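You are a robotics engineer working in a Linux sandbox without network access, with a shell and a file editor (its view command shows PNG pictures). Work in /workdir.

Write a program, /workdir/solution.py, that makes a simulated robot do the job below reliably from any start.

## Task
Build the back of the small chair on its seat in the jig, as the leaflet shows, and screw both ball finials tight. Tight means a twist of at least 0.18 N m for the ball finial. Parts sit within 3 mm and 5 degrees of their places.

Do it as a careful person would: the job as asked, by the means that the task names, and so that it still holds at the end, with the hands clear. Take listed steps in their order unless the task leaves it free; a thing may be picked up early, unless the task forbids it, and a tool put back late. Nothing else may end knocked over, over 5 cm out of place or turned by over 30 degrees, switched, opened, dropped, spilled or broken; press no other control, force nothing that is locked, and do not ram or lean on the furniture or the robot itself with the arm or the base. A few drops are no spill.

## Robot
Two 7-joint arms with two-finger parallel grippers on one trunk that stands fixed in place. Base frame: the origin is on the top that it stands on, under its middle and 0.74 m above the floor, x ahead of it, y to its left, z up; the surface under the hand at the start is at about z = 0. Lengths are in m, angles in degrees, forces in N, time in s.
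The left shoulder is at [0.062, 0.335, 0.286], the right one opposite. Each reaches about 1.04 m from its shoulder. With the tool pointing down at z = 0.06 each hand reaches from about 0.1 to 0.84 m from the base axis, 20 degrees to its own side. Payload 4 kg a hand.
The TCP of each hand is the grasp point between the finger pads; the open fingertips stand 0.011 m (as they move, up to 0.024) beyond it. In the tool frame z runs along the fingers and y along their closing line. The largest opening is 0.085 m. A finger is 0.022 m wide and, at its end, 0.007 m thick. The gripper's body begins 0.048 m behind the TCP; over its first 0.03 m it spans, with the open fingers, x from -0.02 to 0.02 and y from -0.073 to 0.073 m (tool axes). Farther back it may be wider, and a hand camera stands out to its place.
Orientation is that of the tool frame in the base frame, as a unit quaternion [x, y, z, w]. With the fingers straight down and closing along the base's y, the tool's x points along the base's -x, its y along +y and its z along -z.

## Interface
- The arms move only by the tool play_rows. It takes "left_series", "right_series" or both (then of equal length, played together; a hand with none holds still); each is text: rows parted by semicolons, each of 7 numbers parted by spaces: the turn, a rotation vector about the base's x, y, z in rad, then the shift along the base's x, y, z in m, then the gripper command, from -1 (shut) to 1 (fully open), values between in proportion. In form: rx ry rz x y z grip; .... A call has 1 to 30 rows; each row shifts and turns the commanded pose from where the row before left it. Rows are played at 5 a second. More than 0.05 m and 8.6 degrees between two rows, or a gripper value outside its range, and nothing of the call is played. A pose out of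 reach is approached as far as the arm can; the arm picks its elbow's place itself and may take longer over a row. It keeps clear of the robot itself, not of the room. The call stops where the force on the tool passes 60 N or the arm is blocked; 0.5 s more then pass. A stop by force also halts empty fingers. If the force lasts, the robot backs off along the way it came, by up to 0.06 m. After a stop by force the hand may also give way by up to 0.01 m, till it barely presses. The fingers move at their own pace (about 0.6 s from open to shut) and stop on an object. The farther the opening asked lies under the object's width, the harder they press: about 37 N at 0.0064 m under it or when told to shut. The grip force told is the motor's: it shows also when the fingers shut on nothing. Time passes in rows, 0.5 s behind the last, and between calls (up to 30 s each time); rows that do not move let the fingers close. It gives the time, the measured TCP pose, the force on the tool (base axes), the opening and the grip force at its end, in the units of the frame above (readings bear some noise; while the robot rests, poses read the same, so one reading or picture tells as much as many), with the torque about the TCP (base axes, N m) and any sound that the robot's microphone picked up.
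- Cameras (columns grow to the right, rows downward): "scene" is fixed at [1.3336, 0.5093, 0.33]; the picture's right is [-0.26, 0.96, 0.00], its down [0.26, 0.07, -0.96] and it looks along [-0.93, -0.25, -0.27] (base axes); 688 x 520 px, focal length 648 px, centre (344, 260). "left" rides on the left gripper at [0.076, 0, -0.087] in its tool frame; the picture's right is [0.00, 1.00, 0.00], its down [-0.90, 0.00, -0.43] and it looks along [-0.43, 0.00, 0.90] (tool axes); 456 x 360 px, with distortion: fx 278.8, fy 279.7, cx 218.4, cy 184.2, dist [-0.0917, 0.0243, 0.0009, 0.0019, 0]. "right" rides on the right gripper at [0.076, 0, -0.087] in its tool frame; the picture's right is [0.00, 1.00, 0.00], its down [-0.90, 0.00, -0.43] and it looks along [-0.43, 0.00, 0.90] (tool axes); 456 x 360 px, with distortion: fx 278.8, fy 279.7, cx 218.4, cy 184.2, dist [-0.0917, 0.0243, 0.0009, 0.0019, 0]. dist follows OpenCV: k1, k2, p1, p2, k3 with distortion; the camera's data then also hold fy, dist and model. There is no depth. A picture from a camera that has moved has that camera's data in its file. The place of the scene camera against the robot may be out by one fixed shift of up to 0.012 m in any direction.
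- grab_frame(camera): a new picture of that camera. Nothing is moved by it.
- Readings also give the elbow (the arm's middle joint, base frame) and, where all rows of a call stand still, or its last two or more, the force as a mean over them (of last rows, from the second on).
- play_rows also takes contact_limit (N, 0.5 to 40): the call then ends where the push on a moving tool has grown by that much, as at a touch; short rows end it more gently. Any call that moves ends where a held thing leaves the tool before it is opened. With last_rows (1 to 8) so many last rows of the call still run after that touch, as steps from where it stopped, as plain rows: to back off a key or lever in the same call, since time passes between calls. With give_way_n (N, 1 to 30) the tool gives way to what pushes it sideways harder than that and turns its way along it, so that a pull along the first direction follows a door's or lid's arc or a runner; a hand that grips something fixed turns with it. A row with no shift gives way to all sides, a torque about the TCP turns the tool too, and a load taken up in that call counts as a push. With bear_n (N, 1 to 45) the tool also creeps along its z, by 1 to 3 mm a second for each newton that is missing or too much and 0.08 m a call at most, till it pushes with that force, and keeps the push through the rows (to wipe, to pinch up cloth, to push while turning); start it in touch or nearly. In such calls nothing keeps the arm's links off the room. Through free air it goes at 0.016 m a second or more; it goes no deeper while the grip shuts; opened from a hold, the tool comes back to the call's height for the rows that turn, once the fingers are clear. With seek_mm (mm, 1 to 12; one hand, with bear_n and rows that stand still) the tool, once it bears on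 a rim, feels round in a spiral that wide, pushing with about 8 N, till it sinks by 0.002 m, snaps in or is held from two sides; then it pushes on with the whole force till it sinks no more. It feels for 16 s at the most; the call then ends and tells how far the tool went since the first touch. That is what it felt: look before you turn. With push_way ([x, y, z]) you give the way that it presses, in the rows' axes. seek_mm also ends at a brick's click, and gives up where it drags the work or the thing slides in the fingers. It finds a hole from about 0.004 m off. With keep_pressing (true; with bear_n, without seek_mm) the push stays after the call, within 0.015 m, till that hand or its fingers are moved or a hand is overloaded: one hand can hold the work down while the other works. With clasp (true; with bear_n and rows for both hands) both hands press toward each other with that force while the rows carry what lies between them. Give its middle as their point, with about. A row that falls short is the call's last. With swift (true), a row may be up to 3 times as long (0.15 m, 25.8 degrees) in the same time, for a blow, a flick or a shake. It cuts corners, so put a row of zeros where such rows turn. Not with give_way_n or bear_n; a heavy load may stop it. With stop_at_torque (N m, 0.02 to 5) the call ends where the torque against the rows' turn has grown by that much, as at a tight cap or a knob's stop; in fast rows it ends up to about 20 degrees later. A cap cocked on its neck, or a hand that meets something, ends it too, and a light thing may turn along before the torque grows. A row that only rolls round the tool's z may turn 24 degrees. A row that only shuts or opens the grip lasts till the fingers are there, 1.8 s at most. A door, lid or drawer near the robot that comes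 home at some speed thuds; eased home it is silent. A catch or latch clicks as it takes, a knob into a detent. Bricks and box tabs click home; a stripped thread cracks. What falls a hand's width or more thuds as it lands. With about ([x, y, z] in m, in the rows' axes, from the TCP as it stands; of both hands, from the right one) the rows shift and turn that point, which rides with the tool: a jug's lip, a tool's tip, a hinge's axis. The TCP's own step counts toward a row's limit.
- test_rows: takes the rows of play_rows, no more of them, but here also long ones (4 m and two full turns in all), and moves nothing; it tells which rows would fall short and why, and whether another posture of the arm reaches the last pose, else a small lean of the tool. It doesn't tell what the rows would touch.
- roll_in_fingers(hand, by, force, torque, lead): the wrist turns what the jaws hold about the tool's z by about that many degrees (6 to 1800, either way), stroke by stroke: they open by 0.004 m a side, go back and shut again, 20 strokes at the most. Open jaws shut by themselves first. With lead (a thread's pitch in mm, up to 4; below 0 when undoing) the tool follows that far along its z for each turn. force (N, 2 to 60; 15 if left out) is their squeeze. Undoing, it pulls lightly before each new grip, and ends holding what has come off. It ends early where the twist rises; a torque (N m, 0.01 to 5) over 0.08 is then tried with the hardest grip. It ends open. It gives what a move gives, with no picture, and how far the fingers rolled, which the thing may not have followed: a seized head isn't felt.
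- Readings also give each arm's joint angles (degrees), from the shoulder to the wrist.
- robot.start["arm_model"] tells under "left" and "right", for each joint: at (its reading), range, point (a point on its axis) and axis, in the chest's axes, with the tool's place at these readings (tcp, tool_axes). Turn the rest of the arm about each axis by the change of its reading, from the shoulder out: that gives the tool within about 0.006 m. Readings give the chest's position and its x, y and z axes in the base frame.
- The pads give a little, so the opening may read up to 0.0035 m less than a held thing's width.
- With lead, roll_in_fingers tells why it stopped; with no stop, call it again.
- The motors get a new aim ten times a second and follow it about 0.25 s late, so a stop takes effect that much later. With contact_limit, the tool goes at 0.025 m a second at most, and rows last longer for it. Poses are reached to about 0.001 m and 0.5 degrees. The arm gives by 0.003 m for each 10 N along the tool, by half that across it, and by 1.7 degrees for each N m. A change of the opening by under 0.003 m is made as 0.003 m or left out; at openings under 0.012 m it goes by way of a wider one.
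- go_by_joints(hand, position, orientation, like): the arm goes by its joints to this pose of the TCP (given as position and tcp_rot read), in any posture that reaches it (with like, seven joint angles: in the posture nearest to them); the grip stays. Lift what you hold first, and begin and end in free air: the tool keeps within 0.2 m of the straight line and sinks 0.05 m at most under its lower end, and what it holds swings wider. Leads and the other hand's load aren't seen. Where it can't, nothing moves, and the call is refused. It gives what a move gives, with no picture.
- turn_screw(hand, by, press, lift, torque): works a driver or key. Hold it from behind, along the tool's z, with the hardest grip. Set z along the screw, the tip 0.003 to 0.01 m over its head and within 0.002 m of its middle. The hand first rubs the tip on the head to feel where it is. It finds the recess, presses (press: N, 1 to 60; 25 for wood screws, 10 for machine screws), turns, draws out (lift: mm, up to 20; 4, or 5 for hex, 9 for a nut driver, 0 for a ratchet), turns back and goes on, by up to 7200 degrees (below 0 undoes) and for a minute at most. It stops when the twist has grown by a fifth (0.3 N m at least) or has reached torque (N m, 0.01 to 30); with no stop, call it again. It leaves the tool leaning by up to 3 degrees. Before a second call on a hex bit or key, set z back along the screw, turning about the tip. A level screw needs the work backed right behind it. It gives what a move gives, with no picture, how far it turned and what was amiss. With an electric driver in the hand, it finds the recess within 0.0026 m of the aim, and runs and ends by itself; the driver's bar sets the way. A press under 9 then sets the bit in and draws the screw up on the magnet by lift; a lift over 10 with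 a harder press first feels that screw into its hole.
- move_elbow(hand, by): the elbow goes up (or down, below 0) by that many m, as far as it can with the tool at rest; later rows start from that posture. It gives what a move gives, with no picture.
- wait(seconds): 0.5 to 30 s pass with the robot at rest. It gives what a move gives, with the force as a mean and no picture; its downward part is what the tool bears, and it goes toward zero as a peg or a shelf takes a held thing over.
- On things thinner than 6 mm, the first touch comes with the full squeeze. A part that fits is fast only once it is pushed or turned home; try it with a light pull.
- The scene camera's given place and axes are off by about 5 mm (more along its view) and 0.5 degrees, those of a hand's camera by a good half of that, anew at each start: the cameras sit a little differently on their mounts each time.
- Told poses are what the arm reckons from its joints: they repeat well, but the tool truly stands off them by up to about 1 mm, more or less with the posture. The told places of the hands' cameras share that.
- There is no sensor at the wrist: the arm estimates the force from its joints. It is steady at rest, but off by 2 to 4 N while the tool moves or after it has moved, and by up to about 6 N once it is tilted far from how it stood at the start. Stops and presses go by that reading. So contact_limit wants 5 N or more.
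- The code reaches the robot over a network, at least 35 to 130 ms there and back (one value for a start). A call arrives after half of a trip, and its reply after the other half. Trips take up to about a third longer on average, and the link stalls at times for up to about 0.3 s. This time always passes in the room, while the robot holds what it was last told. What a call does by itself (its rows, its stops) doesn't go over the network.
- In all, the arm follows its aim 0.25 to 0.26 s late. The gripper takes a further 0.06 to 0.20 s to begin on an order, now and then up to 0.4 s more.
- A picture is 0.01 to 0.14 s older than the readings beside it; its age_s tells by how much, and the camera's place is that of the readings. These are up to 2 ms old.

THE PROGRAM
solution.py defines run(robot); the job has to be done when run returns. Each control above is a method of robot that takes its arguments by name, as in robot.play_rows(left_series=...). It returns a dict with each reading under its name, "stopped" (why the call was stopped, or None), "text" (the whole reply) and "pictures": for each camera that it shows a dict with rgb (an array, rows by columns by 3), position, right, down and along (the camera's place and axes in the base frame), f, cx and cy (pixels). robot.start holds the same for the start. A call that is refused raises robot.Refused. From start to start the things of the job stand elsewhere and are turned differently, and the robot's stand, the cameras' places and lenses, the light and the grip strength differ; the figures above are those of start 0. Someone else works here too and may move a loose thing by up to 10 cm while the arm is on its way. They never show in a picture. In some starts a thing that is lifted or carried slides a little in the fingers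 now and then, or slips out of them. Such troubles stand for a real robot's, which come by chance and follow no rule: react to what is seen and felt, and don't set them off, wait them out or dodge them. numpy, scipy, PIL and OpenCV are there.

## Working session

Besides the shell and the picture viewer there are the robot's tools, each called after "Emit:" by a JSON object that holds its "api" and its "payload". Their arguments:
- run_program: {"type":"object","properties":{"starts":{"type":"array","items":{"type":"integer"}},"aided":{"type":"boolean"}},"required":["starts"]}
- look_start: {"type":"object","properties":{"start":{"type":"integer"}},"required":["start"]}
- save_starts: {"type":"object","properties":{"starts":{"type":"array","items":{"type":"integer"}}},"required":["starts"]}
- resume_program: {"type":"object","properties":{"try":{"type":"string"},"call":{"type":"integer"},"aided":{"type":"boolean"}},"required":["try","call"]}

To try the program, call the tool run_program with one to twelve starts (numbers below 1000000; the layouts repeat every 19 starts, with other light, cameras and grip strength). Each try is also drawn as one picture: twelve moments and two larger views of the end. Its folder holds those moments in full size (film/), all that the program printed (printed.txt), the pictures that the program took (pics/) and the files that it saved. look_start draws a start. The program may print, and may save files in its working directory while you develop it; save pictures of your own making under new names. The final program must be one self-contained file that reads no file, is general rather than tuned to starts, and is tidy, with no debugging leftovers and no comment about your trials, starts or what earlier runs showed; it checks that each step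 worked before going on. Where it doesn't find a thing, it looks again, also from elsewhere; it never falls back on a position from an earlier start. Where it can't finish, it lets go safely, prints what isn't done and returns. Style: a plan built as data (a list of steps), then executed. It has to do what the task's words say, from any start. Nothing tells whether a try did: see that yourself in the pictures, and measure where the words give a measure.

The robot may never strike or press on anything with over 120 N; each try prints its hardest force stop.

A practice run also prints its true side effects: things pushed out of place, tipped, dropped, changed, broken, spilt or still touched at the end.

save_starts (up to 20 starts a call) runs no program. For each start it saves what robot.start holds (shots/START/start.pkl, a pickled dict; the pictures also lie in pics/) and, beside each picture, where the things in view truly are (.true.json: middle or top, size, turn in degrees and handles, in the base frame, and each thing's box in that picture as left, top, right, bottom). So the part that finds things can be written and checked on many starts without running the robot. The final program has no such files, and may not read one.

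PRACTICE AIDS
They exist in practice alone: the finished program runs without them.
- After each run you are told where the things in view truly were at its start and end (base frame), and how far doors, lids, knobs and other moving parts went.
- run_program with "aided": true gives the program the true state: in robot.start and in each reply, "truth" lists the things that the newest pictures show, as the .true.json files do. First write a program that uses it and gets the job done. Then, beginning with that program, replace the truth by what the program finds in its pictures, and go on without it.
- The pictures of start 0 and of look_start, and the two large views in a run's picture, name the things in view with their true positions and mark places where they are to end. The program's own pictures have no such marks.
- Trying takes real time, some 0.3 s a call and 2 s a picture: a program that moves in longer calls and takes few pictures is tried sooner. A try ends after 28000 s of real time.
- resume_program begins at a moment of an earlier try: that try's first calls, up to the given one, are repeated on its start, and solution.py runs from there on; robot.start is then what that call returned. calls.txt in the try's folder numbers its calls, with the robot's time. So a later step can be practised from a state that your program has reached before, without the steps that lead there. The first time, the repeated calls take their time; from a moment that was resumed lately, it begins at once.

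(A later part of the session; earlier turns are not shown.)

```bash
mkdir -p /workdir/dev; cd /workdir; cat > dev/lib0.py <<'E'
import math, pickle, json
import numpy as np, cv2
from scipy.spatial.transform import Rotation as Rot
np.set_printoptions(precision=4, suppress=True, linewidth=200)
DOWN = Rot.from_quat([0,1,0,0])
def rz(d): return Rot.from_euler('z', d, degrees=True)
def ry(d): return Rot.from_euler('y', d, degrees=True)
def rx(d): return Rot.from_euler('x', d, degrees=True)
def down(yaw, pitch=0.0):
    """tool down; camera looks toward heading yaw; pitch>0 tilts the fingers toward the heading"""
    return rz(yaw)*ry(-pitch)*DOWN
CAM=np.array([0.076,0,-0.087]); ALONG=np.array([-0.43,0,0.903])
class Rig:
    def __init__(s, robot):
        s.r=robot; s.last=robot.start; s.g={'left':1.0,'right':1.0}; s.n=0; s.shots=[]
    def pos(s,h): return np.array(s.last[h+'_position'],float)
    def rot(s,h): return Rot.from_quat(s.last[h+'_tcp_rot'])
    def call(s,name,**k):
        out=getattr(s.r,name)(**k)
        if 'left_position' in out and 'right_position' in out: s.last=out
        else: s.last={**s.last,**out}
        return out
    def rows(s,h,p,R=None,g=None,step=0.045,turn=8.0):
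        p0,R0=s.pos(h),s.rot(h)
        R=R0 if R is None else R
        d=np.asarray(p)-p0; w=(R*R0.inv()).as_rotvec()
        n=max(1,math.ceil(np.linalg.norm(d)/step),math.ceil(np.degrees(np.linalg.norm(w))/turn))
        if g is not None: s.g[h]=g
        return [[*(w/n),*(d/n),s.g[h]] for _ in range(n)]
    def play(s,h,rows,**k):
        for i in range(0,len(rows),30):
            out=s.call('play_rows',**{h+'_series':'; '.join(' '.join('%.6f'%v for v in r) for r in rows[i:i+30])},**k)
            if out['stopped']: print('STOP',out['stopped']); break
        return out
    def move(s,h,p,R=None,g=None,step=0.045,turn=8.0,**k):
        out=s.play(h,s.rows(h,p,R,g,step,turn),**k)
        s.say(h,'move',p); return out
    def say(s,h,tag='',p=None):
        L=s.last
        print(tag,h,'t',L['t'],'pos',s.pos(h),'err',None if p is None else np.round((s.pos(h)-p)*1000,1),'F',L[h+'_force'],'T',L[h+'_ft_torque'],'w',L[h+'_width'],L[h+'_grip_force'],'q',L[h+'_joint angles'])
    def grip(s,h,w):
        s.g[h]=float(np.clip(w/0.0425-1,-1,1))
        out=s.play(h,[[0,0,0,0,0,0,s.g[h]]]); s.say(h,'grip'); return out
    def look(s,cam,tag=''):
        out=s.r.grab_frame(camera=cam)
        pic=out['pictures'][cam]
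        s.shots.append(dict(pic=pic,tag=tag,cam=cam,read={k:v for k,v in s.last.items() if k not in('pictures','text')},truth=out.get('truth')))
        return pic
    def view(s,h,target,dist,R,tag=''):
        p=np.asarray(target)-R.apply(CAM+dist*ALONG)
        s.move(h,p,R); return s.look(h,tag)
    def save(s):
        pickle.dump(s.shots,open('shots.pkl','wb'))
E
cat > dev/e1.py <<'E'
def run(robot):
    g=Rig(robot)
    o=g.move('left',g.pos('left')+[0,0,0.1])
    print(o['text']); print(o.keys(), o['pictures'].keys(), o.get('truth'))
    R=down(129,30)
    g.move('left',[0.5,0.4,0.38],down(60))
    n=np.array([np.cos(np.radians(39)),np.sin(np.radians(39)),0])
    c=np.array([0.42,0.585,0.14])
    g.view('left',c,0.30,R,'leaf')
    g.view('left',c+n*0.1+[0,0,0.03],0.2,R,'leaf')
    g.view('left',c-n*0.1+[0,0,0.03],0.2,R,'leaf')
    g.move('left',[0.5,0.4,0.38],down(60))
    g.view('left',[0.611,0.271,0.02],0.25,down(45,-20),'rail')
    g.view('left',[0.699,0.371,0.046],0.25,down(23,-20),'crest')
    g.view('left',[0.391,0.351,0.013],0.16,down(32,0),'fin')
    g.move('left',[0.5,0.45,0.35],down(0))
    g.move('right',[0.35,-0.1,0.36],down(135))
    g.view('right',[0.19,-0.07,0.12],0.32,down(135,20),'rack')
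    g.view('right',[0.19,-0.07,0.12],0.32,down(135,0),'rack')
    g.view('right',[0.19,-0.07,0.12],0.34,down(135,-25),'rack')
    g.move('right',[0.35,-0.0,0.36],down(135))
    g.view('right',[0.36,0.2,0.037],0.28,down(135,-20),'seat')
    g.look('scene')
    g.save()
E
cat dev/lib0.py dev/e1.py > solution.py
```

```text
(no output)
```

Emit:
{"api": "run_program", "payload": {"starts": [0], "aided": true}}

```text
start 0: the program ran to its end; ended at 22 s after 27 calls; force stops 0; side effects: none; picture: runs/003_start0/film.png
truly, at the start (base frame, m): chair post middle [0.12, -0.049, 0.123], turned 45.0 degrees; chair post middle [0.17, 0.0, 0.123], turned 45.0 degrees; lower back rail middle [0.611, 0.271, 0.01], turned -44.0 degrees; turned spindle middle [0.144, -0.117, 0.084], turned 45.0 degrees; turned spindle middle [0.175, -0.086, 0.084], turned 45.0 degrees; turned spindle middle [0.206, -0.055, 0.084], turned 45.0 degrees; turned spindle middle [0.238, -0.024, 0.084], turned 45.0 degrees; vase splat middle [0.24, -0.12, 0.084], turned 45.0 degrees; arched crest rail middle [0.699, 0.371, 0.023], turned -67.0 degrees; ball finial middle [0.853, 0.418, 0.013], turned -98.0 degrees; ball finial middle [0.391, 0.351, 0.013], turned 32.0 degrees; leaflet middle [0.41, 0.599, 0.133], turned 39.0 degrees; small chair seat middle [0.431, 0.134, 0.025], turned 45.0 degrees
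truly, at the end (base frame, m): chair post middle [0.12, -0.049, 0.123], turned 45.0 degrees; chair post middle [0.17, 0.0, 0.123], turned 45.0 degrees; lower back rail middle [0.611, 0.271, 0.01], turned -44.0 degrees; turned spindle middle [0.144, -0.117, 0.084], turned 45.0 degrees; turned spindle middle [0.175, -0.086, 0.084], turned 45.0 degrees; turned spindle middle [0.206, -0.055, 0.084], turned 45.0 degrees; turned spindle middle [0.238, -0.024, 0.084], turned 45.0 degrees; vase splat middle [0.24, -0.12, 0.084], turned 45.0 degrees; arched crest rail middle [0.699, 0.371, 0.023], turned -67.0 degrees; ball finial middle [0.853, 0.418, 0.013], turned -98.0 degrees; ball finial middle [0.391, 0.351, 0.013], turned 32.0 degrees; leaflet middle [0.41, 0.599, 0.133], turned 39.0 degrees; small chair seat middle [0.431, 0.134, 0.025], turned 45.0 degrees
[0.05, -0.01, -0.02] w 0.0852 0.1 q [32.4, 50.4, 112.3, 73.7, -53.6, 117.5, -175.3]
move left t 4.6 pos [0.494  0.4051 0.3777] err [-12.8 -72.8 104.9] F [0.6, -0.2, 0.5] T [-0.04, 0.1, 0.0] w 0.0852 0.0 q [32.6, 51.3, 113.9, 74.6, -54.2, 117.5, -175.1]
move left t 5.5 pos [0.4944 0.4106 0.3737] err [ -38.2 -194.2  127.6] F [0.5, -0.1, 1.0] T [-0.04, 0.01, 0.04] w 0.0852 0.1 q [32.0, 52.7, 115.1, 75.0, -54.8, 117.7, -175.3]
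move left t 6.5 pos [0.4872 0.4148 0.3661] err [110.  -64.2 120. ] F [-0.3, -0.8, 2.4] T [0.08, -0.16, 0.11] w 0.0852 0.1 q [32.7, 55.1, 118.8, 78.3, -55.5, 117.4, -175.2]
move left t 7.4 pos [0.4873 0.4143 0.3665] err [-12.7  14.3 -13.5] F [-0.3, -0.5, 1.9] T [-0.01, -0.09, 0.13] w 0.0852 0.2 q [32.7, 55.1, 118.7, 78.2, -55.4, 117.5, -175.3]
move left t 8.2 pos [0.4961 0.4063 0.3503] err [-127.5  122.7  189.1] F [-0.3, -0.3, 1.6] T [-0.04, -0.14, 0.04] w 0.0852 0.1 q [32.6, 56.3, 116.7, 78.5, -56.6, 117.2, -175.3]
move left t 9.4 pos [0.5417 0.4001 0.3144] err [-173.7   22.1  127.2] F [0.1, -0.2, 0.5] T [0.05, 0.02, 0.13] w 0.0852 0.0 q [27.1, 58.9, 107.5, 70.4, -61.4, 117.9, -175.7]
move left t 11.3 pos [0.4313 0.3661 0.1312] err [34.2 11.3 60.7] F [0.7, 0.6, 1.0] T [-0.07, -0.06, 0.05] w 0.0852 0.1 q [45.0, 65.1, 100.9, 116.5, -62.7, 88.4, -142.9]
move left t 13.3 pos [0.5004 0.4505 0.3507] err [0.4 0.5 0.7] F [-0.4, 0.9, 0.5] T [-0.21, -0.18, 0.11] w 0.0852 0.0 q [28.8, 42.4, 94.4, 75.9, -43.6, 103.1, -125.4]
move right t 17.0 pos [ 0.3551 -0.0816  0.3395] err [  5.1  18.4 -20.5] F [1.7, 0.0, -0.6] T [0.02, 0.22, -0.07] w 0.0852 0.0 q [-1.0, 60.4, -121.0, 88.1, 57.7, 117.2, 175.3]
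move right t 17.8 pos [ 0.3471 -0.0877  0.3347] err [67.3 72.1 46. ] F [1.0, 1.0, -0.2] T [-0.1, 0.26, 0.06] w 0.0852 0.0 q [-1.8, 62.4, -123.9, 90.7, 57.3, 117.4, 175.2]
move right t 18.8 pos [ 0.3341 -0.0903  0.3325] err [100.5  23.3  10.5] F [1.3, 0.7, 0.1] T [-0.05, 0.14, 0.03] w 0.0852 0.0 q [-1.7, 62.2, -124.9, 93.2, 56.3, 116.9, 175.5]
move right t 20.1 pos [ 0.2768 -0.0771  0.3363] err [107.6 -27.9 -12.8] F [2.3, 1.0, -0.3] T [-0.06, 0.31, 0.0] w 0.0852 0.1 q [7.5, 55.4, -119.4, 95.4, 51.3, 117.4, 175.1]
move right t 21.0 pos [ 0.2768 -0.0756  0.3363] err [-73.2 -75.6 -23.7] F [1.8, 0.3, -0.3] T [0.01, 0.23, 0.03] w 0.0852 0.0 q [7.7, 55.5, -119.3, 95.2, 51.3, 117.3, 175.1]
move right t 21.8 pos [ 0.2781 -0.0669  0.3311] err [ -71.3 -277.5  123.1] F [1.0, 0.1, 0.3] T [-0.09, -0.01, -0.02] w 0.0852 0.2 q [9.4, 55.9, -117.8, 94.5, 52.3, 117.3, 175.7]
```

```bash
cd /workdir; ls runs/003_start0 runs/003_start0/*/; head -c 3500 runs/003_start0/printed.txt; cat runs/003_start0/calls.txt | cut -c1-200 | head -30
```

```text
runs/003_start0:
calls.txt
film
film.png
pics
printed.txt
shots.pkl
solution.py

runs/003_start0/film/:
00_0s.png
01_0s.png
02_6s.png
03_6s.png
04_11s.png
05_11s.png
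06_17s.png
07_17s.png
08_22s.png
09_22s.png
10_22s.png
11_22s.png

runs/003_start0/pics/:
000_left.json
000_left.png
000_right.json
000_right.png
000_scene.json
000_scene.png
004_left.json
004_left.png
007_left.json
007_left.png
009_left.json
009_left.png
012_left.json
012_left.png
014_left.json
014_left.png
017_left.json
017_left.png
022_right.json
022_right.png
024_right.json
024_right.png
026_right.json
026_right.png
029_right.json
029_right.png
030_scene.json
030_scene.png
move left t 1.2 pos [0.4583 0.428  0.3858] err [ 0.1 -0.2 -0. ] F [-0.5, 0.4, 1.0] T [-0.05, -0.06, -0.08] w 0.0852 0.0 q [25.7, 17.0, 56.3, 78.5, -14.1, 91.7, -151.1]
t: 1.2
left_position: [0.4583, 0.428, 0.3858]
left_tcp_rot: [0.0, 1.0, 0.0, 0.002]
left_force: [-0.5, 0.4, 1.0]
left_ft_torque: [-0.05, -0.06, -0.08]
left_width: 0.0852
left_grip_force: 0.0
left_joint angles: [25.7, 17.0, 56.3, 78.5, -14.1, 91.7, -151.1]
left_elbow: [0.1788, 0.2819, 0.6871]
right_position: [0.3752, -0.0289, 0.2852]
right_tcp_rot: [-0.001, 1.0, 0.0, 0.0]
right_force: [0.0, -0.1, 0.0]
right_ft_torque: [0.02, -0.01, 0.01]
right_width: 0.0852
right_grip_force: 0.1
right_joint angles: [39.5, 18.9, -5.7, 87.8, 2.0, 73.5, 134.6]
right_elbow: [0.1681, -0.2478, 0.684]
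left joints allow a turn about the tool's z of: [340.0, -60.0]
chest position: [0.0001, -0.0001, 0.2858]
chest axes: [[1.0, 0.0, 0.0], [0.0, 1.0, 0.0], [0.0, 0.0, 1.0]]
dict_keys(['stopped', 'text', 't', 'left_position', 'left_tcp_rot', 'left_force', 'left_ft_torque', 'left_width', 'left_grip_force', 'left_joint angles', 'left_elbow', 'right_position', 'right_tcp_rot', 'right_force', 'right_ft_torque', 'right_width', 'right_grip_force', 'right_joint angles', 'right_elbow', "left joints allow a turn about the tool's z of", 'chest position', 'chest axes', 'truth', 'pictures']) dict_keys([]) [{'name': 'chair post', 'centre': [0.12, -0.049, 0.123], 'size': [0.024, 0.024, 0.233], 'yaw': 45.0, 'tilt': 0, 'foot_top_z': [0.006, 0.239]}, {'name': 'chair post', 'centre': [0.17, 0.0, 0.123], 'size': [0.024, 0.024, 0.233], 'yaw': 45.0, 'tilt': 0, 'foot_top_z': [0.006, 0.239]}, {'name': 'lower back rail', 'centre': [0.611, 0.271, 0.01], 'size': [0.29, 0.03, 0.02], 'yaw': -44.0, 'tilt': 0, 'foot_top_z': [0.0, 0.02]}, {'name': 'turned spindle', 'centre': [0.144, -0.117, 0.084], 'size': [0.017, 0.017, 0.143], 'yaw': 45.0, 'tilt': 0, 'foot_top_z': [0.012, 0.155]}, {'name': 'turned spindle', 'centre': [0.175, -0.086, 0.084], 'size': [0.017, 0.017, 0.143], 'yaw': 45.0, 'tilt': 0, 'foot_top_z': [0.012, 0.155]}, {'name': 'turned spindle', 'centre': [0.206, -0.055, 0.084], 'size': [0.017, 0.017, 0.143], 'yaw': 45.0, 'tilt': 0, 'foot_top_z': [0.012, 0.155]}, {'name': 'turned spindle', 'centre': [0.238, -0.024, 0.084], 'size': [0.017, 0.017, 0.143], 'yaw': 45.0, 'tilt': 0, 'foot_top_z': [0.012, 0.155]}, {'name': 'vase splat', 'centre': [0.24, -0.12, 0.084], 'size': [0.056, 0.008, 0.143], 'yaw': 45.0, 'tilt': 0, 'foot_top_z': [0.012, 0.155]}, {'name': 'arched crest rail', 'centre': [0.699, 0.371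, 0.023], 'size': [0.296, 0.022, 0.046], 'yaw': -67.0, 'tilt': 0, 'foot_top_z': [0.0, 0.046]}, {'name': 'ball finial', 'centre': [0.853, 0.418, 0.013], 'size': [0.027, 0.026, 0.038], 'yaw': -98.0, 'tilt': 83, 'foot_top_z': [-0.002, 0.028]}, {'name': 'ball finial', 'centre': [0.391, 0.351, 0.013], 'size': [0.027, 0.026, 0.038], 'yaw': 32.0, 'tilt': 83, 'foot_top_z': [-0.002, 0.028]}, {'name': 'small chair seat', 'centre': [0.431, 0.134, 0.025], 'size': [0.3, 0.24, 0.025], 'yaw': 45.0, 'tilt': 0, 'foot_top_z': [0.012, 0.037]}, {'name': 'leaflet', 'centre': [0.41, 0.599, 0.133], 'size': [0.42, 0.193, 0.265], 'yaw': 39.0, 'tilt': 0, 'foot_top_z': [0.0, 0.265]}]
move left t 3.6 pos [0.4949 0.4032 0.3799] err [-5.1  3.2 -0.1] F [-0.1, -0.6, 1.7] T [0.05, -0.01, -0.02] w 0.0852 0.1 q [32.4, 50.4, 112.3, 73.7, -53.6, 117.5, -175.3]
move left t 4.6 pos [0.494  0.4051 0.3777] err [-12.8 -72.8 104.9] F [0.6, -0.2, 0.5] T [-0.04, 0.1, 0.0] w 0.081 1.2 s play_rows
2 3.6 s play_rows
3 4.6 s play_rows
4 4.7 s grab_frame
5 5.5 s play_rows
6 5.6 s grab_frame
7 6.5 s play_rows
8 6.6 s grab_frame
9 7.4 s play_rows
10 8.2 s play_rows
11 8.3 s grab_frame
12 9.4 s play_rows
13 9.5 s grab_frame
14 11.3 s play_rows
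15 11.4 s grab_frame
16 13.3 s play_rows
17 17.0 s play_rows
18 17.8 s play_rows
19 17.9 s grab_frame
20 18.8 s play_rows
21 18.9 s grab_frame
22 20.1 s play_rows
23 20.2 s grab_frame
24 21.0 s play_rows
25 21.8 s play_rows
26 21.9 s grab_frame
27 22.0 s grab_frame
```

View /workdir/runs/003_start0/film.png

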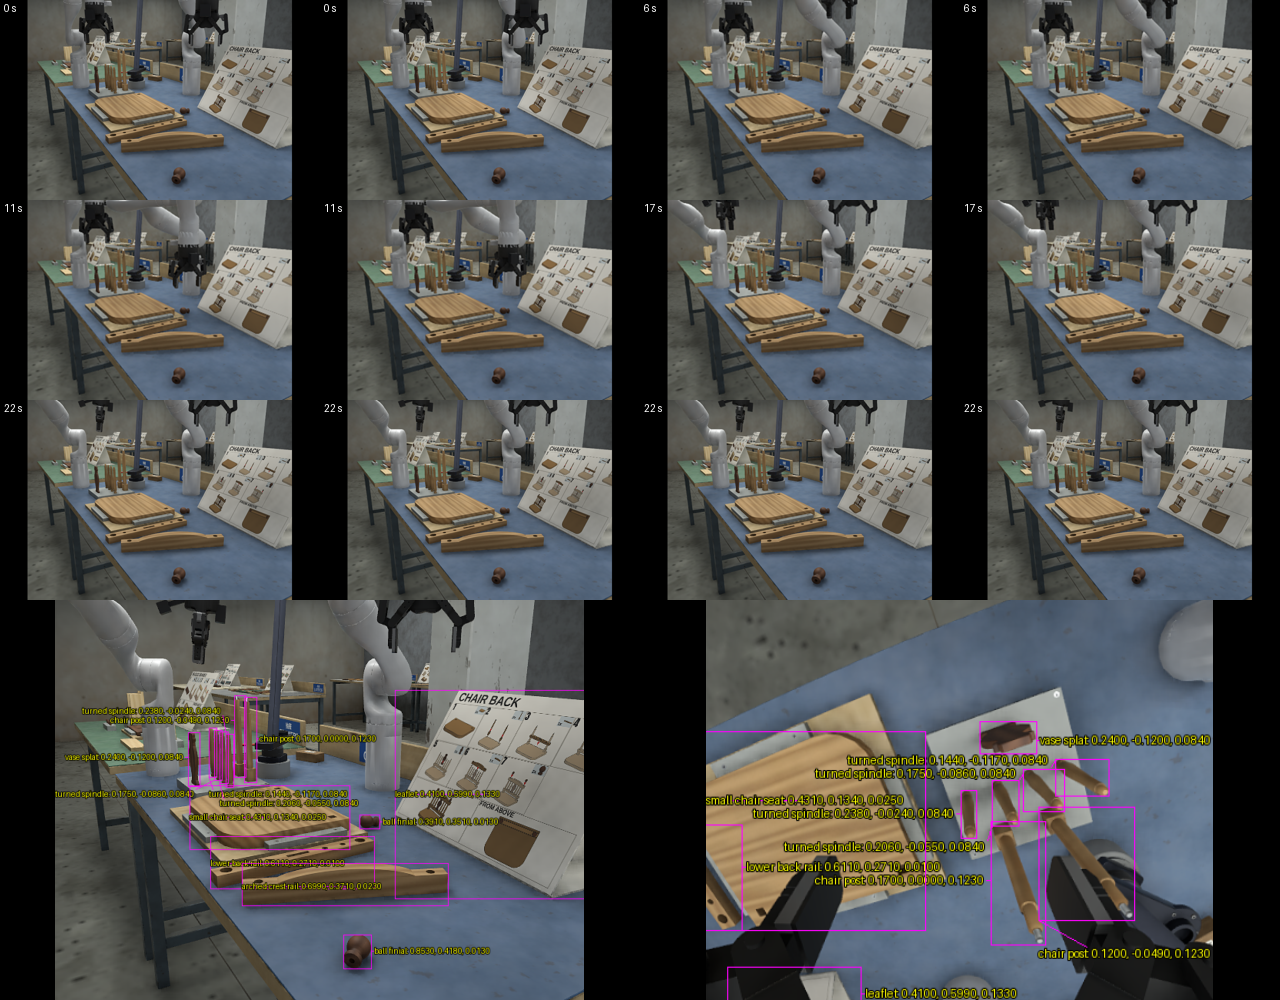

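```bash
cd /workdir; cat > dev/kin0.py <<'E'
class Kin:
    def __init__(s, m, chest):
        s.at=np.radians(m['at']); s.lim=np.radians(m['range']); s.P=np.array(m['point'])+chest
        s.A=np.array(m['axis']); s.A/=np.linalg.norm(s.A,axis=1)[:,None]
        s.tcp=np.array(m['tcp'])+chest; s.R0=Rot.from_matrix(np.array(m['tool_axes']).T).as_matrix()
        s.K=[np.array([[0,-a[2],a[1]],[a[2],0,-a[0]],[-a[1],a[0],0]]) for a in s.A]; s.K2=[k@k for k in s.K]
    def fk(s,q):
        R=np.eye(3); t=np.zeros(3); P=np.empty((7,3)); A=np.empty((7,3))
        for i in range(7):
            P[i]=R@s.P[i]+t; A[i]=R@s.A[i]
            d=q[i]-s.at[i]
            R=R@(np.eye(3)+math.sin(d)*s.K[i]+(1-math.cos(d))*s.K2[i]); t=P[i]-R@s.P[i]
        return R@s.tcp+t, R@s.R0, P, A
    def ik(s,p,Rm,q,rest=None,iters=60):
        q=np.array(q,float)
        for _ in range(iters):
            t,R,P,A=s.fk(q)
            e=np.r_[p-t,0.3*cv2.Rodrigues(Rm@R.T)[0].ravel()]
            J=np.vstack([np.cross(A,t-P).T,0.3*A.T])
            Ji=J.T@np.linalg.inv(J@J.T+1e-4*np.eye(6))
            dq=Ji@e
            if rest is not None:
                w=np.array([0,0,1,0,0.3,0,0])
                dq+=(np.eye(7)-Ji@J)@(0.5*w*(rest-q))
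            m=np.abs(dq).max()
            if m>0.4: dq*=0.4/m
            q+=dq
            if m<1e-3: break
        t,R,P,A=s.fk(q)
        return q, np.linalg.norm(p-t)+0.3*np.linalg.norm(cv2.Rodrigues(Rm@R.T)[0])
    def margin(s,q): return np.degrees(np.minimum(q-s.lim[:,0],s.lim[:,1]-q).min())
    def posture(s,p,R):
        Rm=R.as_matrix(); w=p-0.31*Rm[:,2]-s.P[1]
        head=math.atan2(w[1],w[0])*s.A[0][2]
        best=None
        for q3 in (0,-30,30,-60,60):
            for q5,q6 in ((0,80),(90,60),(-90,60),(0,-50)):
                seed=np.array([head-np.radians(q3)*0.7,0.5,np.radians(q3),1.5,np.radians(q5),np.radians(q6),0])
                q,e=s.ik(p,Rm,seed,seed)
                q=(q+np.pi)%(2*np.pi)-np.pi
                if e>2e-3 or q[3]<0: continue
                sc=min(s.margin(q),25)+100*s.fk(q)[2][3][2]
                if s.margin(q)>2 and (best is None or sc>best[0]): best=(sc,q)
        return None if best is None else best[1]
def goj(g,h,p,R):
    k=g.kin[h]; q=k.posture(np.asarray(p,float),R)
    if q is None: print('no posture',p); return False
    try:
        g.call('go_by_joints',hand=h,position=[float(v) for v in p],orientation=[float(v) for v in R.as_quat()],like=[float(v) for v in np.degrees(q)])
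    except g.r.Refused as e:
        print('refused',e); return False
    g.say(h,'goj %s'%np.degrees(q).round(),np.asarray(p)); return True
def viewj(g,h,target,dist,R,tag=''):
    p=np.asarray(target)-R.apply(CAM+dist*ALONG)
    if goj(g,h,p,R): return g.look(h,tag)
def mk(robot):
    g=Rig(robot); g.kin={h:Kin(robot.start['arm_model'][h],np.array(robot.start['chest position'])) for h in('left','right')}
    return g
E
cat > dev/e1.py <<'E'
def run(robot):
    g=mk(robot)
    g.move('left',g.pos('left')+[0,0,0.08])
    g.move('right',[0.4,-0.3,0.36],down(-60))
    R=down(129,30)
    goj(g,'left',[0.5,0.35,0.38],down(129))
    n=np.array([np.cos(np.radians(39)),np.sin(np.radians(39)),0])
    c=np.array([0.42,0.585,0.14])
    g.view('left',c,0.30,R,'leaf')
    g.view('left',c+n*0.1+[0,0,0.03],0.22,R,'leaf')
    g.view('left',c-n*0.05+[0,0,0.03],0.22,R,'leaf')
    g.move('left',[0.5,0.35,0.3],down(129))
    g.view('left',[0.611,0.271,0.02],0.25,down(45,-10),'rail')
    g.view('left',[0.611,0.271,0.02],0.25,down(135,0),'rail')
    g.view('left',[0.699,0.371,0.046],0.25,down(113,0),'crest')
    g.view('left',[0.391,0.351,0.013],0.18,down(122,0),'fin')
    g.view('left',[0.391,0.351,0.013],0.18,down(212,0),'fin')
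    g.view('left',[0.37,0.2,0.037],0.28,down(135,-20),'seat')
    g.view('left',[0.28,0.11,0.037],0.15,down(135,0),'seat')
    g.move('left',[0.45,0.4,0.35],down(180))
    goj(g,'right',[0.3,-0.15,0.36],down(135))
    g.view('right',[0.19,-0.07,0.12],0.36,down(135,20),'rack')
    g.view('right',[0.19,-0.07,0.12],0.34,down(135,0),'rack')
    g.view('right',[0.19,-0.07,0.12],0.34,down(135,-25),'rack')
    g.view('right',[0.19,-0.07,0.12],0.34,down(180,0),'rack')
    g.move('right',[0.35,-0.1,0.3],down(180,30))
    g.view('right',[0.19,-0.07,0.14],0.3,down(180,50),'rack')
    g.look('scene')
    g.save()
E
cat dev/lib0.py dev/kin0.py dev/e1.py > solution.py
cat > /tmp/t.py <<'E'
import sys,time; sys.path.insert(0,'/workdir')
from solution import *
d=pickle.load(open('/workdir/shots/0/start.pkl','rb'))
for h in('left','right'):
    k=Kin(d['arm_model'][h],np.array(d['chest position']))
    print(k.fk(np.zeros(7)))
    t=time.time()
    for p,R in (([0.5,0.35,0.38],down(129)),([0.3,-0.15,0.36],down(135))):
        q=k.posture(np.array(p),R); print(h,None if q is None else np.degrees(q),time.time()-t)
k=Kin(d['arm_model']['left'],np.array(d['chest position']))
print(k.fk(np.radians([45.0, 65.1, 100.9, 116.5, -62.7, 88.4, -142.9]))[0],[0.4313,0.3661,0.1312])
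E
python3 /tmp/t.py
```

```text
(array([0.0601, 0.3286, 1.3305]), array([[-1.    ,  0.    , -0.    ],
       [-0.    , -1.    ,  0.0001],
       [-0.    ,  0.0001,  1.    ]]), array([[0.0601, 0.3299, 0.1575],
       [0.0601, 0.3352, 0.2858],
       [0.06  , 0.3416, 0.4962],
       [0.0601, 0.3353, 0.7067],
       [0.0601, 0.3289, 0.9151],
       [0.0601, 0.3287, 1.021 ],
       [0.0601, 0.3286, 1.1884]]), array([[ 0.    ,  0.    , -1.    ],
       [-0.0001,  1.    ,  0.    ],
       [-0.    , -0.    ,  1.    ],
       [-0.0001,  1.    ,  0.    ],
       [-0.    ,  0.    ,  1.    ],
       [-0.0001,  1.    , -0.    ],
       [-0.    ,  0.0001,  1.    ]]))
left [ 2.4052 17.3051  7.6305 72.3929 -2.2818 90.4502 55.8753] 0.04659771919250488
left [ 63.3468  32.0472   0.0968  53.0186  -0.0552  94.9364 -18.2604] 0.0874783992767334
(array([ 0.0601, -0.3288,  1.3305]), array([[-1.    ,  0.0003,  0.0001],
       [-0.0003, -1.    , -0.    ],
       [ 0.0001, -0.    ,  1.    ]]), array([[ 0.0601, -0.3301,  0.1575],
       [ 0.0601, -0.3355,  0.2858],
       [ 0.0601, -0.3418,  0.4962],
       [ 0.0601, -0.3355,  0.7067],
       [ 0.0602, -0.3291,  0.9151],
       [ 0.0601, -0.329 ,  1.021 ],
       [ 0.0601, -0.3288,  1.1885]]), array([[ 0.    ,  0.    ,  1.    ],
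       [-0.0001,  1.    ,  0.    ],
       [-0.    ,  0.0001, -1.    ],
       [-0.0001,  1.    ,  0.    ],
       [-0.0001, -0.    , -1.    ],
       [-0.0002,  1.    , -0.    ],
       [-0.0001,  0.    , -1.    ]]))
right None 0.14101147651672363
right [-25.323   -0.5969 -60.1697  97.0563  -0.5161  83.2391 -79.7844] 0.21055269241333008
[0.4314 0.366  0.1314] [0.4313, 0.3661, 0.1312]
```

Emit:
{"api": "run_program", "payload": {"starts": [0]}}

```text
start 0: the program ran to its end; ended at 63 s after 38 calls; force stops 0; side effects: none; picture: runs/004_start0/film.png
truly, at the start (base frame, m): chair post middle [0.12, -0.049, 0.123], turned 45.0 degrees; chair post middle [0.17, 0.0, 0.123], turned 45.0 degrees; lower back rail middle [0.611, 0.271, 0.01], turned -44.0 degrees; turned spindle middle [0.144, -0.117, 0.084], turned 45.0 degrees; turned spindle middle [0.175, -0.086, 0.084], turned 45.0 degrees; turned spindle middle [0.206, -0.055, 0.084], turned 45.0 degrees; turned spindle middle [0.238, -0.024, 0.084], turned 45.0 degrees; vase splat middle [0.24, -0.12, 0.084], turned 45.0 degrees; arched crest rail middle [0.699, 0.371, 0.023], turned -67.0 degrees; ball finial middle [0.853, 0.418, 0.013], turned -98.0 degrees; ball finial middle [0.391, 0.351, 0.013], turned 32.0 degrees; leaflet middle [0.41, 0.599, 0.133], turned 39.0 degrees; small chair seat middle [0.431, 0.134, 0.025], turned 45.0 degrees
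truly, at the end (base frame, m): chair post middle [0.12, -0.049, 0.123], turned 45.0 degrees; chair post middle [0.17, 0.0, 0.123], turned 45.0 degrees; lower back rail middle [0.611, 0.271, 0.01], turned -44.0 degrees; turned spindle middle [0.144, -0.117, 0.084], turned 45.0 degrees; turned spindle middle [0.175, -0.086, 0.084], turned 45.0 degrees; turned spindle middle [0.206, -0.055, 0.084], turned 45.0 degrees; turned spindle middle [0.238, -0.024, 0.084], turned 45.0 degrees; vase splat middle [0.24, -0.12, 0.084], turned 45.0 degrees; arched crest rail middle [0.699, 0.371, 0.023], turned -67.0 degrees; ball finial middle [0.853, 0.418, 0.013], turned -98.0 degrees; ball finial middle [0.391, 0.351, 0.013], turned 32.0 degrees; small chair seat middle [0.431, 0.134, 0.025], turned 45.0 degrees; leaflet middle [0.41, 0.599, 0.133], turned 39.0 degrees
.1619] err [-0.4  0.9 -0.2] F [1.3, 0.7, 2.6] T [0.1, 0.11, 0.03] w 0.0852 0.1 q [-5.1, 45.4, -15.2, 67.9, 3.3, 74.0, 127.6]
move left t 28.1 pos [0.6335 0.2494 0.1584] err [ 0.2  0.7 -0.3] F [0.6, -0.6, 1.8] T [0.12, 0.12, 0.0] w 0.0852 0.0 q [13.3, 43.3, 10.7, 70.2, -8.0, 66.9, 42.5]
move left t 29.5 pos [0.7106 0.3424 0.1857] err [-0.7  0.4  0.9] F [-0.1, 1.0, 1.6] T [-0.15, -0.07, 0.07] w 0.0852 0.0 q [0.4, 53.8, 5.1, 43.4, -4.3, 83.2, 70.4]
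move left t 31.9 pos [0.3911 0.349  0.089 ] err [-0.6 -0.8  0.5] F [0.0, -0.8, 1.9] T [0.14, 0.0, 0.06] w 0.0852 0.0 q [1.4, 24.0, 6.0, 126.0, -4.4, 29.8, 65.8]
move left t 35.0 pos [0.3936 0.3513 0.0889] err [ 1.4 -0.4  0.4] F [0.2, -0.4, 2.0] T [0.01, -0.01, -0.06] w 0.0852 0.0 q [19.6, 26.3, 31.4, 125.9, -25.3, 33.7, -1.6]
move left t 37.8 pos [0.3591 0.2105 0.2082] err [-0.3 -0.1  0.2] F [0.9, 1.7, 1.0] T [-0.27, -0.02, -0.07] w 0.0852 0.2 q [24.8, -1.5, 13.3, 132.8, -19.1, 33.2, 48.4]
move left t 39.5 pos [0.2714 0.118  0.0847] err [-0.5 -0.1 -0.8] F [0.7, 1.4, 0.9] T [-0.2, 0.12, 0.04] w 0.0852 0.1 q [54.0, 22.2, 11.7, 131.7, -9.9, 26.8, 10.5]
move left t 42.2 pos [0.4503 0.401  0.35  ] err [0.3 1.  0. ] F [-0.2, -0.8, 2.3] T [0.08, -0.12, -0.06] w 0.0852 0.0 q [19.9, 12.8, 39.4, 86.5, -8.4, 83.7, 19.9]
goj [-25.  -1. -60.  97.  -1.  83. -80.] right t 53.0 pos [ 0.3003 -0.1497  0.3605] err [0.3 0.3 0.5] F [2.4, -0.8, -0.7] T [0.05, 0.25, 0.02] w 0.0852 0.0 q [-13.9, -0.9, -48.9, 97.2, -0.7, 83.2, -79.7]
move right t 54.2 pos [ 0.2991 -0.1799  0.3165] err [-0.8  0.  -0.3] F [0.9, -0.6, 0.1] T [0.05, 0.13, 0.12] w 0.0852 0.0 q [-23.4, 5.7, -39.7, 103.9, -14.3, 81.9, -58.5]
move right t 55.5 pos [ 0.24   -0.12    0.3396] err [ 0.4 -0.4 -0.4] F [0.9, -0.4, -1.4] T [0.04, 0.03, 0.0] w 0.0852 0.1 q [-15.2, -6.1, -57.1, 103.2, -4.7, 80.3, -86.0]
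move right t 57.8 pos [ 0.169  -0.0494  0.3492] err [-0.2 -0.2  0.1] F [0.4, 0.4, -1.8] T [-0.12, -0.02, 0.02] w 0.0852 0.1 q [38.3, 20.2, -66.9, 92.3, 30.3, 102.1, -152.0]
move right t 60.0 pos [ 0.2606 -0.0699  0.3402] err [0.4 0.1 0.2] F [0.4, 0.6, -0.9] T [-0.21, -0.06, 0.01] w 0.0852 0.0 q [-11.8, 30.6, -98.9, 96.2, 30.1, 89.0, -88.9]
move right t 61.5 pos [ 0.35   -0.0994  0.2994] err [ 0.   0.6 -0.6] F [1.4, 1.3, -1.0] T [-0.27, 0.12, 0.19] w 0.0852 0.0 q [-8.5, 55.6, -88.0, 76.5, 26.9, 105.6, -74.6]
move right t 62.7 pos [ 0.3644 -0.07    0.2172] err [-0.5  0.  -0.4] F [2.7, 1.7, -0.8] T [-0.27, 0.18, 0.2] w 0.0852 0.1 q [-1.2, 73.0, -81.0, 65.5, 24.5, 110.2, -71.3]
```

```bash
cd /workdir; cat > dev/mont.py <<'E'
import sys,pickle,cv2,numpy as np
def mont(ims,cols,scale,out,labels=None):
    h=max(i.shape[0] for i in ims); w=max(i.shape[1] for i in ims)
    h=int(h*scale); w=int(w*scale)
    rows=(len(ims)+cols-1)//cols
    W=np.zeros((rows*h,cols*w,3),np.uint8)
    for k,im in enumerate(ims):
        im=cv2.resize(im,None,fx=scale,fy=scale,interpolation=cv2.INTER_CUBIC) if scale!=1 else im.copy()
        if labels: cv2.putText(im,str(labels[k]),(5,18),0,0.6,(255,255,0),2)
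        W[(k//cols)*h:(k//cols)*h+im.shape[0],(k%cols)*w:(k%cols)*w+im.shape[1]]=im[:h,:w]
    cv2.imwrite(out,W[...,::-1])
if __name__=='__main__':
    S=pickle.load(open(sys.argv[1]+'/shots.pkl','rb'))
    idx=eval(sys.argv[2]); 
    mont([S[i]['pic']['rgb'] for i in idx],int(sys.argv[3]),float(sys.argv[4]),sys.argv[5],['%d %s'%(i,S[i]['tag']) for i in idx])
E
python3 dev/mont.py runs/004_start0 "range(4)" 2 2 /tmp/a.png; python3 dev/mont.py runs/004_start0 "range(4,10)" 3 1.5 /tmp/b.png;python3 dev/mont.py runs/004_start0 "range(10,15)" 3 1.5 /tmp/c.png; head -12 runs/004_start0/printed.txt
```

```text
move left t 1.0 pos [0.4584 0.4279 0.3668] err [ 0.2 -0.3  1. ] F [-1.0, -0.4, 0.8] T [0.1, -0.19, -0.03] w 0.0852 0.0 q [26.2, 17.2, 56.2, 81.8, -14.3, 88.3, -150.8]
move right t 3.2 pos [ 0.3994 -0.3015  0.3603] err [-0.6 -1.5  0.3] F [1.1, 1.4, -1.2] T [-0.25, 0.31, 0.02] w 0.0852 0.1 q [15.9, 3.5, 12.5, 93.2, -1.0, 83.3, 116.3]
goj [ 2. 17.  8. 72. -2. 90. 56.] left t 14.4 pos [0.4998 0.35   0.3799] err [-0.2  0.  -0.1] F [-0.5, 2.7, 0.4] T [-0.49, -0.14, 0.03] w 0.0852 0.0 q [2.5, 17.3, 7.6, 72.4, -2.1, 90.4, 55.8]
move left t 15.9 pos [0.5067 0.4782 0.2725] err [-0.1  0.3 -0.3] F [0.2, 0.0, -0.3] T [0.0, 0.1, -0.02] w 0.0852 0.1 q [3.7, 35.7, 12.8, 70.9, 17.6, 90.8, 56.3]
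move left t 18.0 pos [0.5432 0.5903 0.2589] err [ 0.2 -1.7  1.5] F [0.0, 1.1, 1.4] T [-0.18, -0.07, 0.04] w 0.0852 0.0 q [-7.6, 43.3, 13.4, 59.1, 18.6, 89.2, 67.5]
move left t 20.4 pos [0.4265 0.4992 0.2559] err [ 0.1  1.6 -1.5] F [-1.0, 1.0, 2.0] T [-0.18, -0.34, 0.06] w 0.0852 0.0 q [2.2, 26.2, 12.3, 90.6, 20.9, 80.1, 54.0]
move left t 21.9 pos [0.5004 0.349  0.3   ] err [ 0.4 -1.   0. ] F [-0.9, 0.5, 3.7] T [-0.08, -0.11, 0.0] w 0.0852 0.1 q [0.7, 18.5, 4.5, 85.3, -1.4, 75.9, 55.0]
move left t 25.0 pos [0.6057 0.267  0.1619] err [-0.4  0.9 -0.2] F [1.3, 0.7, 2.6] T [0.1, 0.11, 0.03] w 0.0852 0.1 q [-5.1, 45.4, -15.2, 67.9, 3.3, 74.0, 127.6]
move left t 28.1 pos [0.6335 0.2494 0.1584] err [ 0.2  0.7 -0.3] F [0.6, -0.6, 1.8] T [0.12, 0.12, 0.0] w 0.0852 0.0 q [13.3, 43.3, 10.7, 70.2, -8.0, 66.9, 42.5]
move left t 29.5 pos [0.7106 0.3424 0.1857] err [-0.7  0.4  0.9] F [-0.1, 1.0, 1.6] T [-0.15, -0.07, 0.07] w 0.0852 0.0 q [0.4, 53.8, 5.1, 43.4, -4.3, 83.2, 70.4]
move left t 31.9 pos [0.3911 0.349  0.089 ] err [-0.6 -0.8  0.5] F [0.0, -0.8, 1.9] T [0.14, 0.0, 0.06] w 0.0852 0.0 q [1.4, 24.0, 6.0, 126.0, -4.4, 29.8, 65.8]
move left t 35.0 pos [0.3936 0.3513 0.0889] err [ 1.4 -0.4  0.4] F [0.2, -0.4, 2.0] T [0.01, -0.01, -0.06] w 0.0852 0.0 q [19.6, 26.3, 31.4, 125.9, -25.3, 33.7, -1.6]
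```

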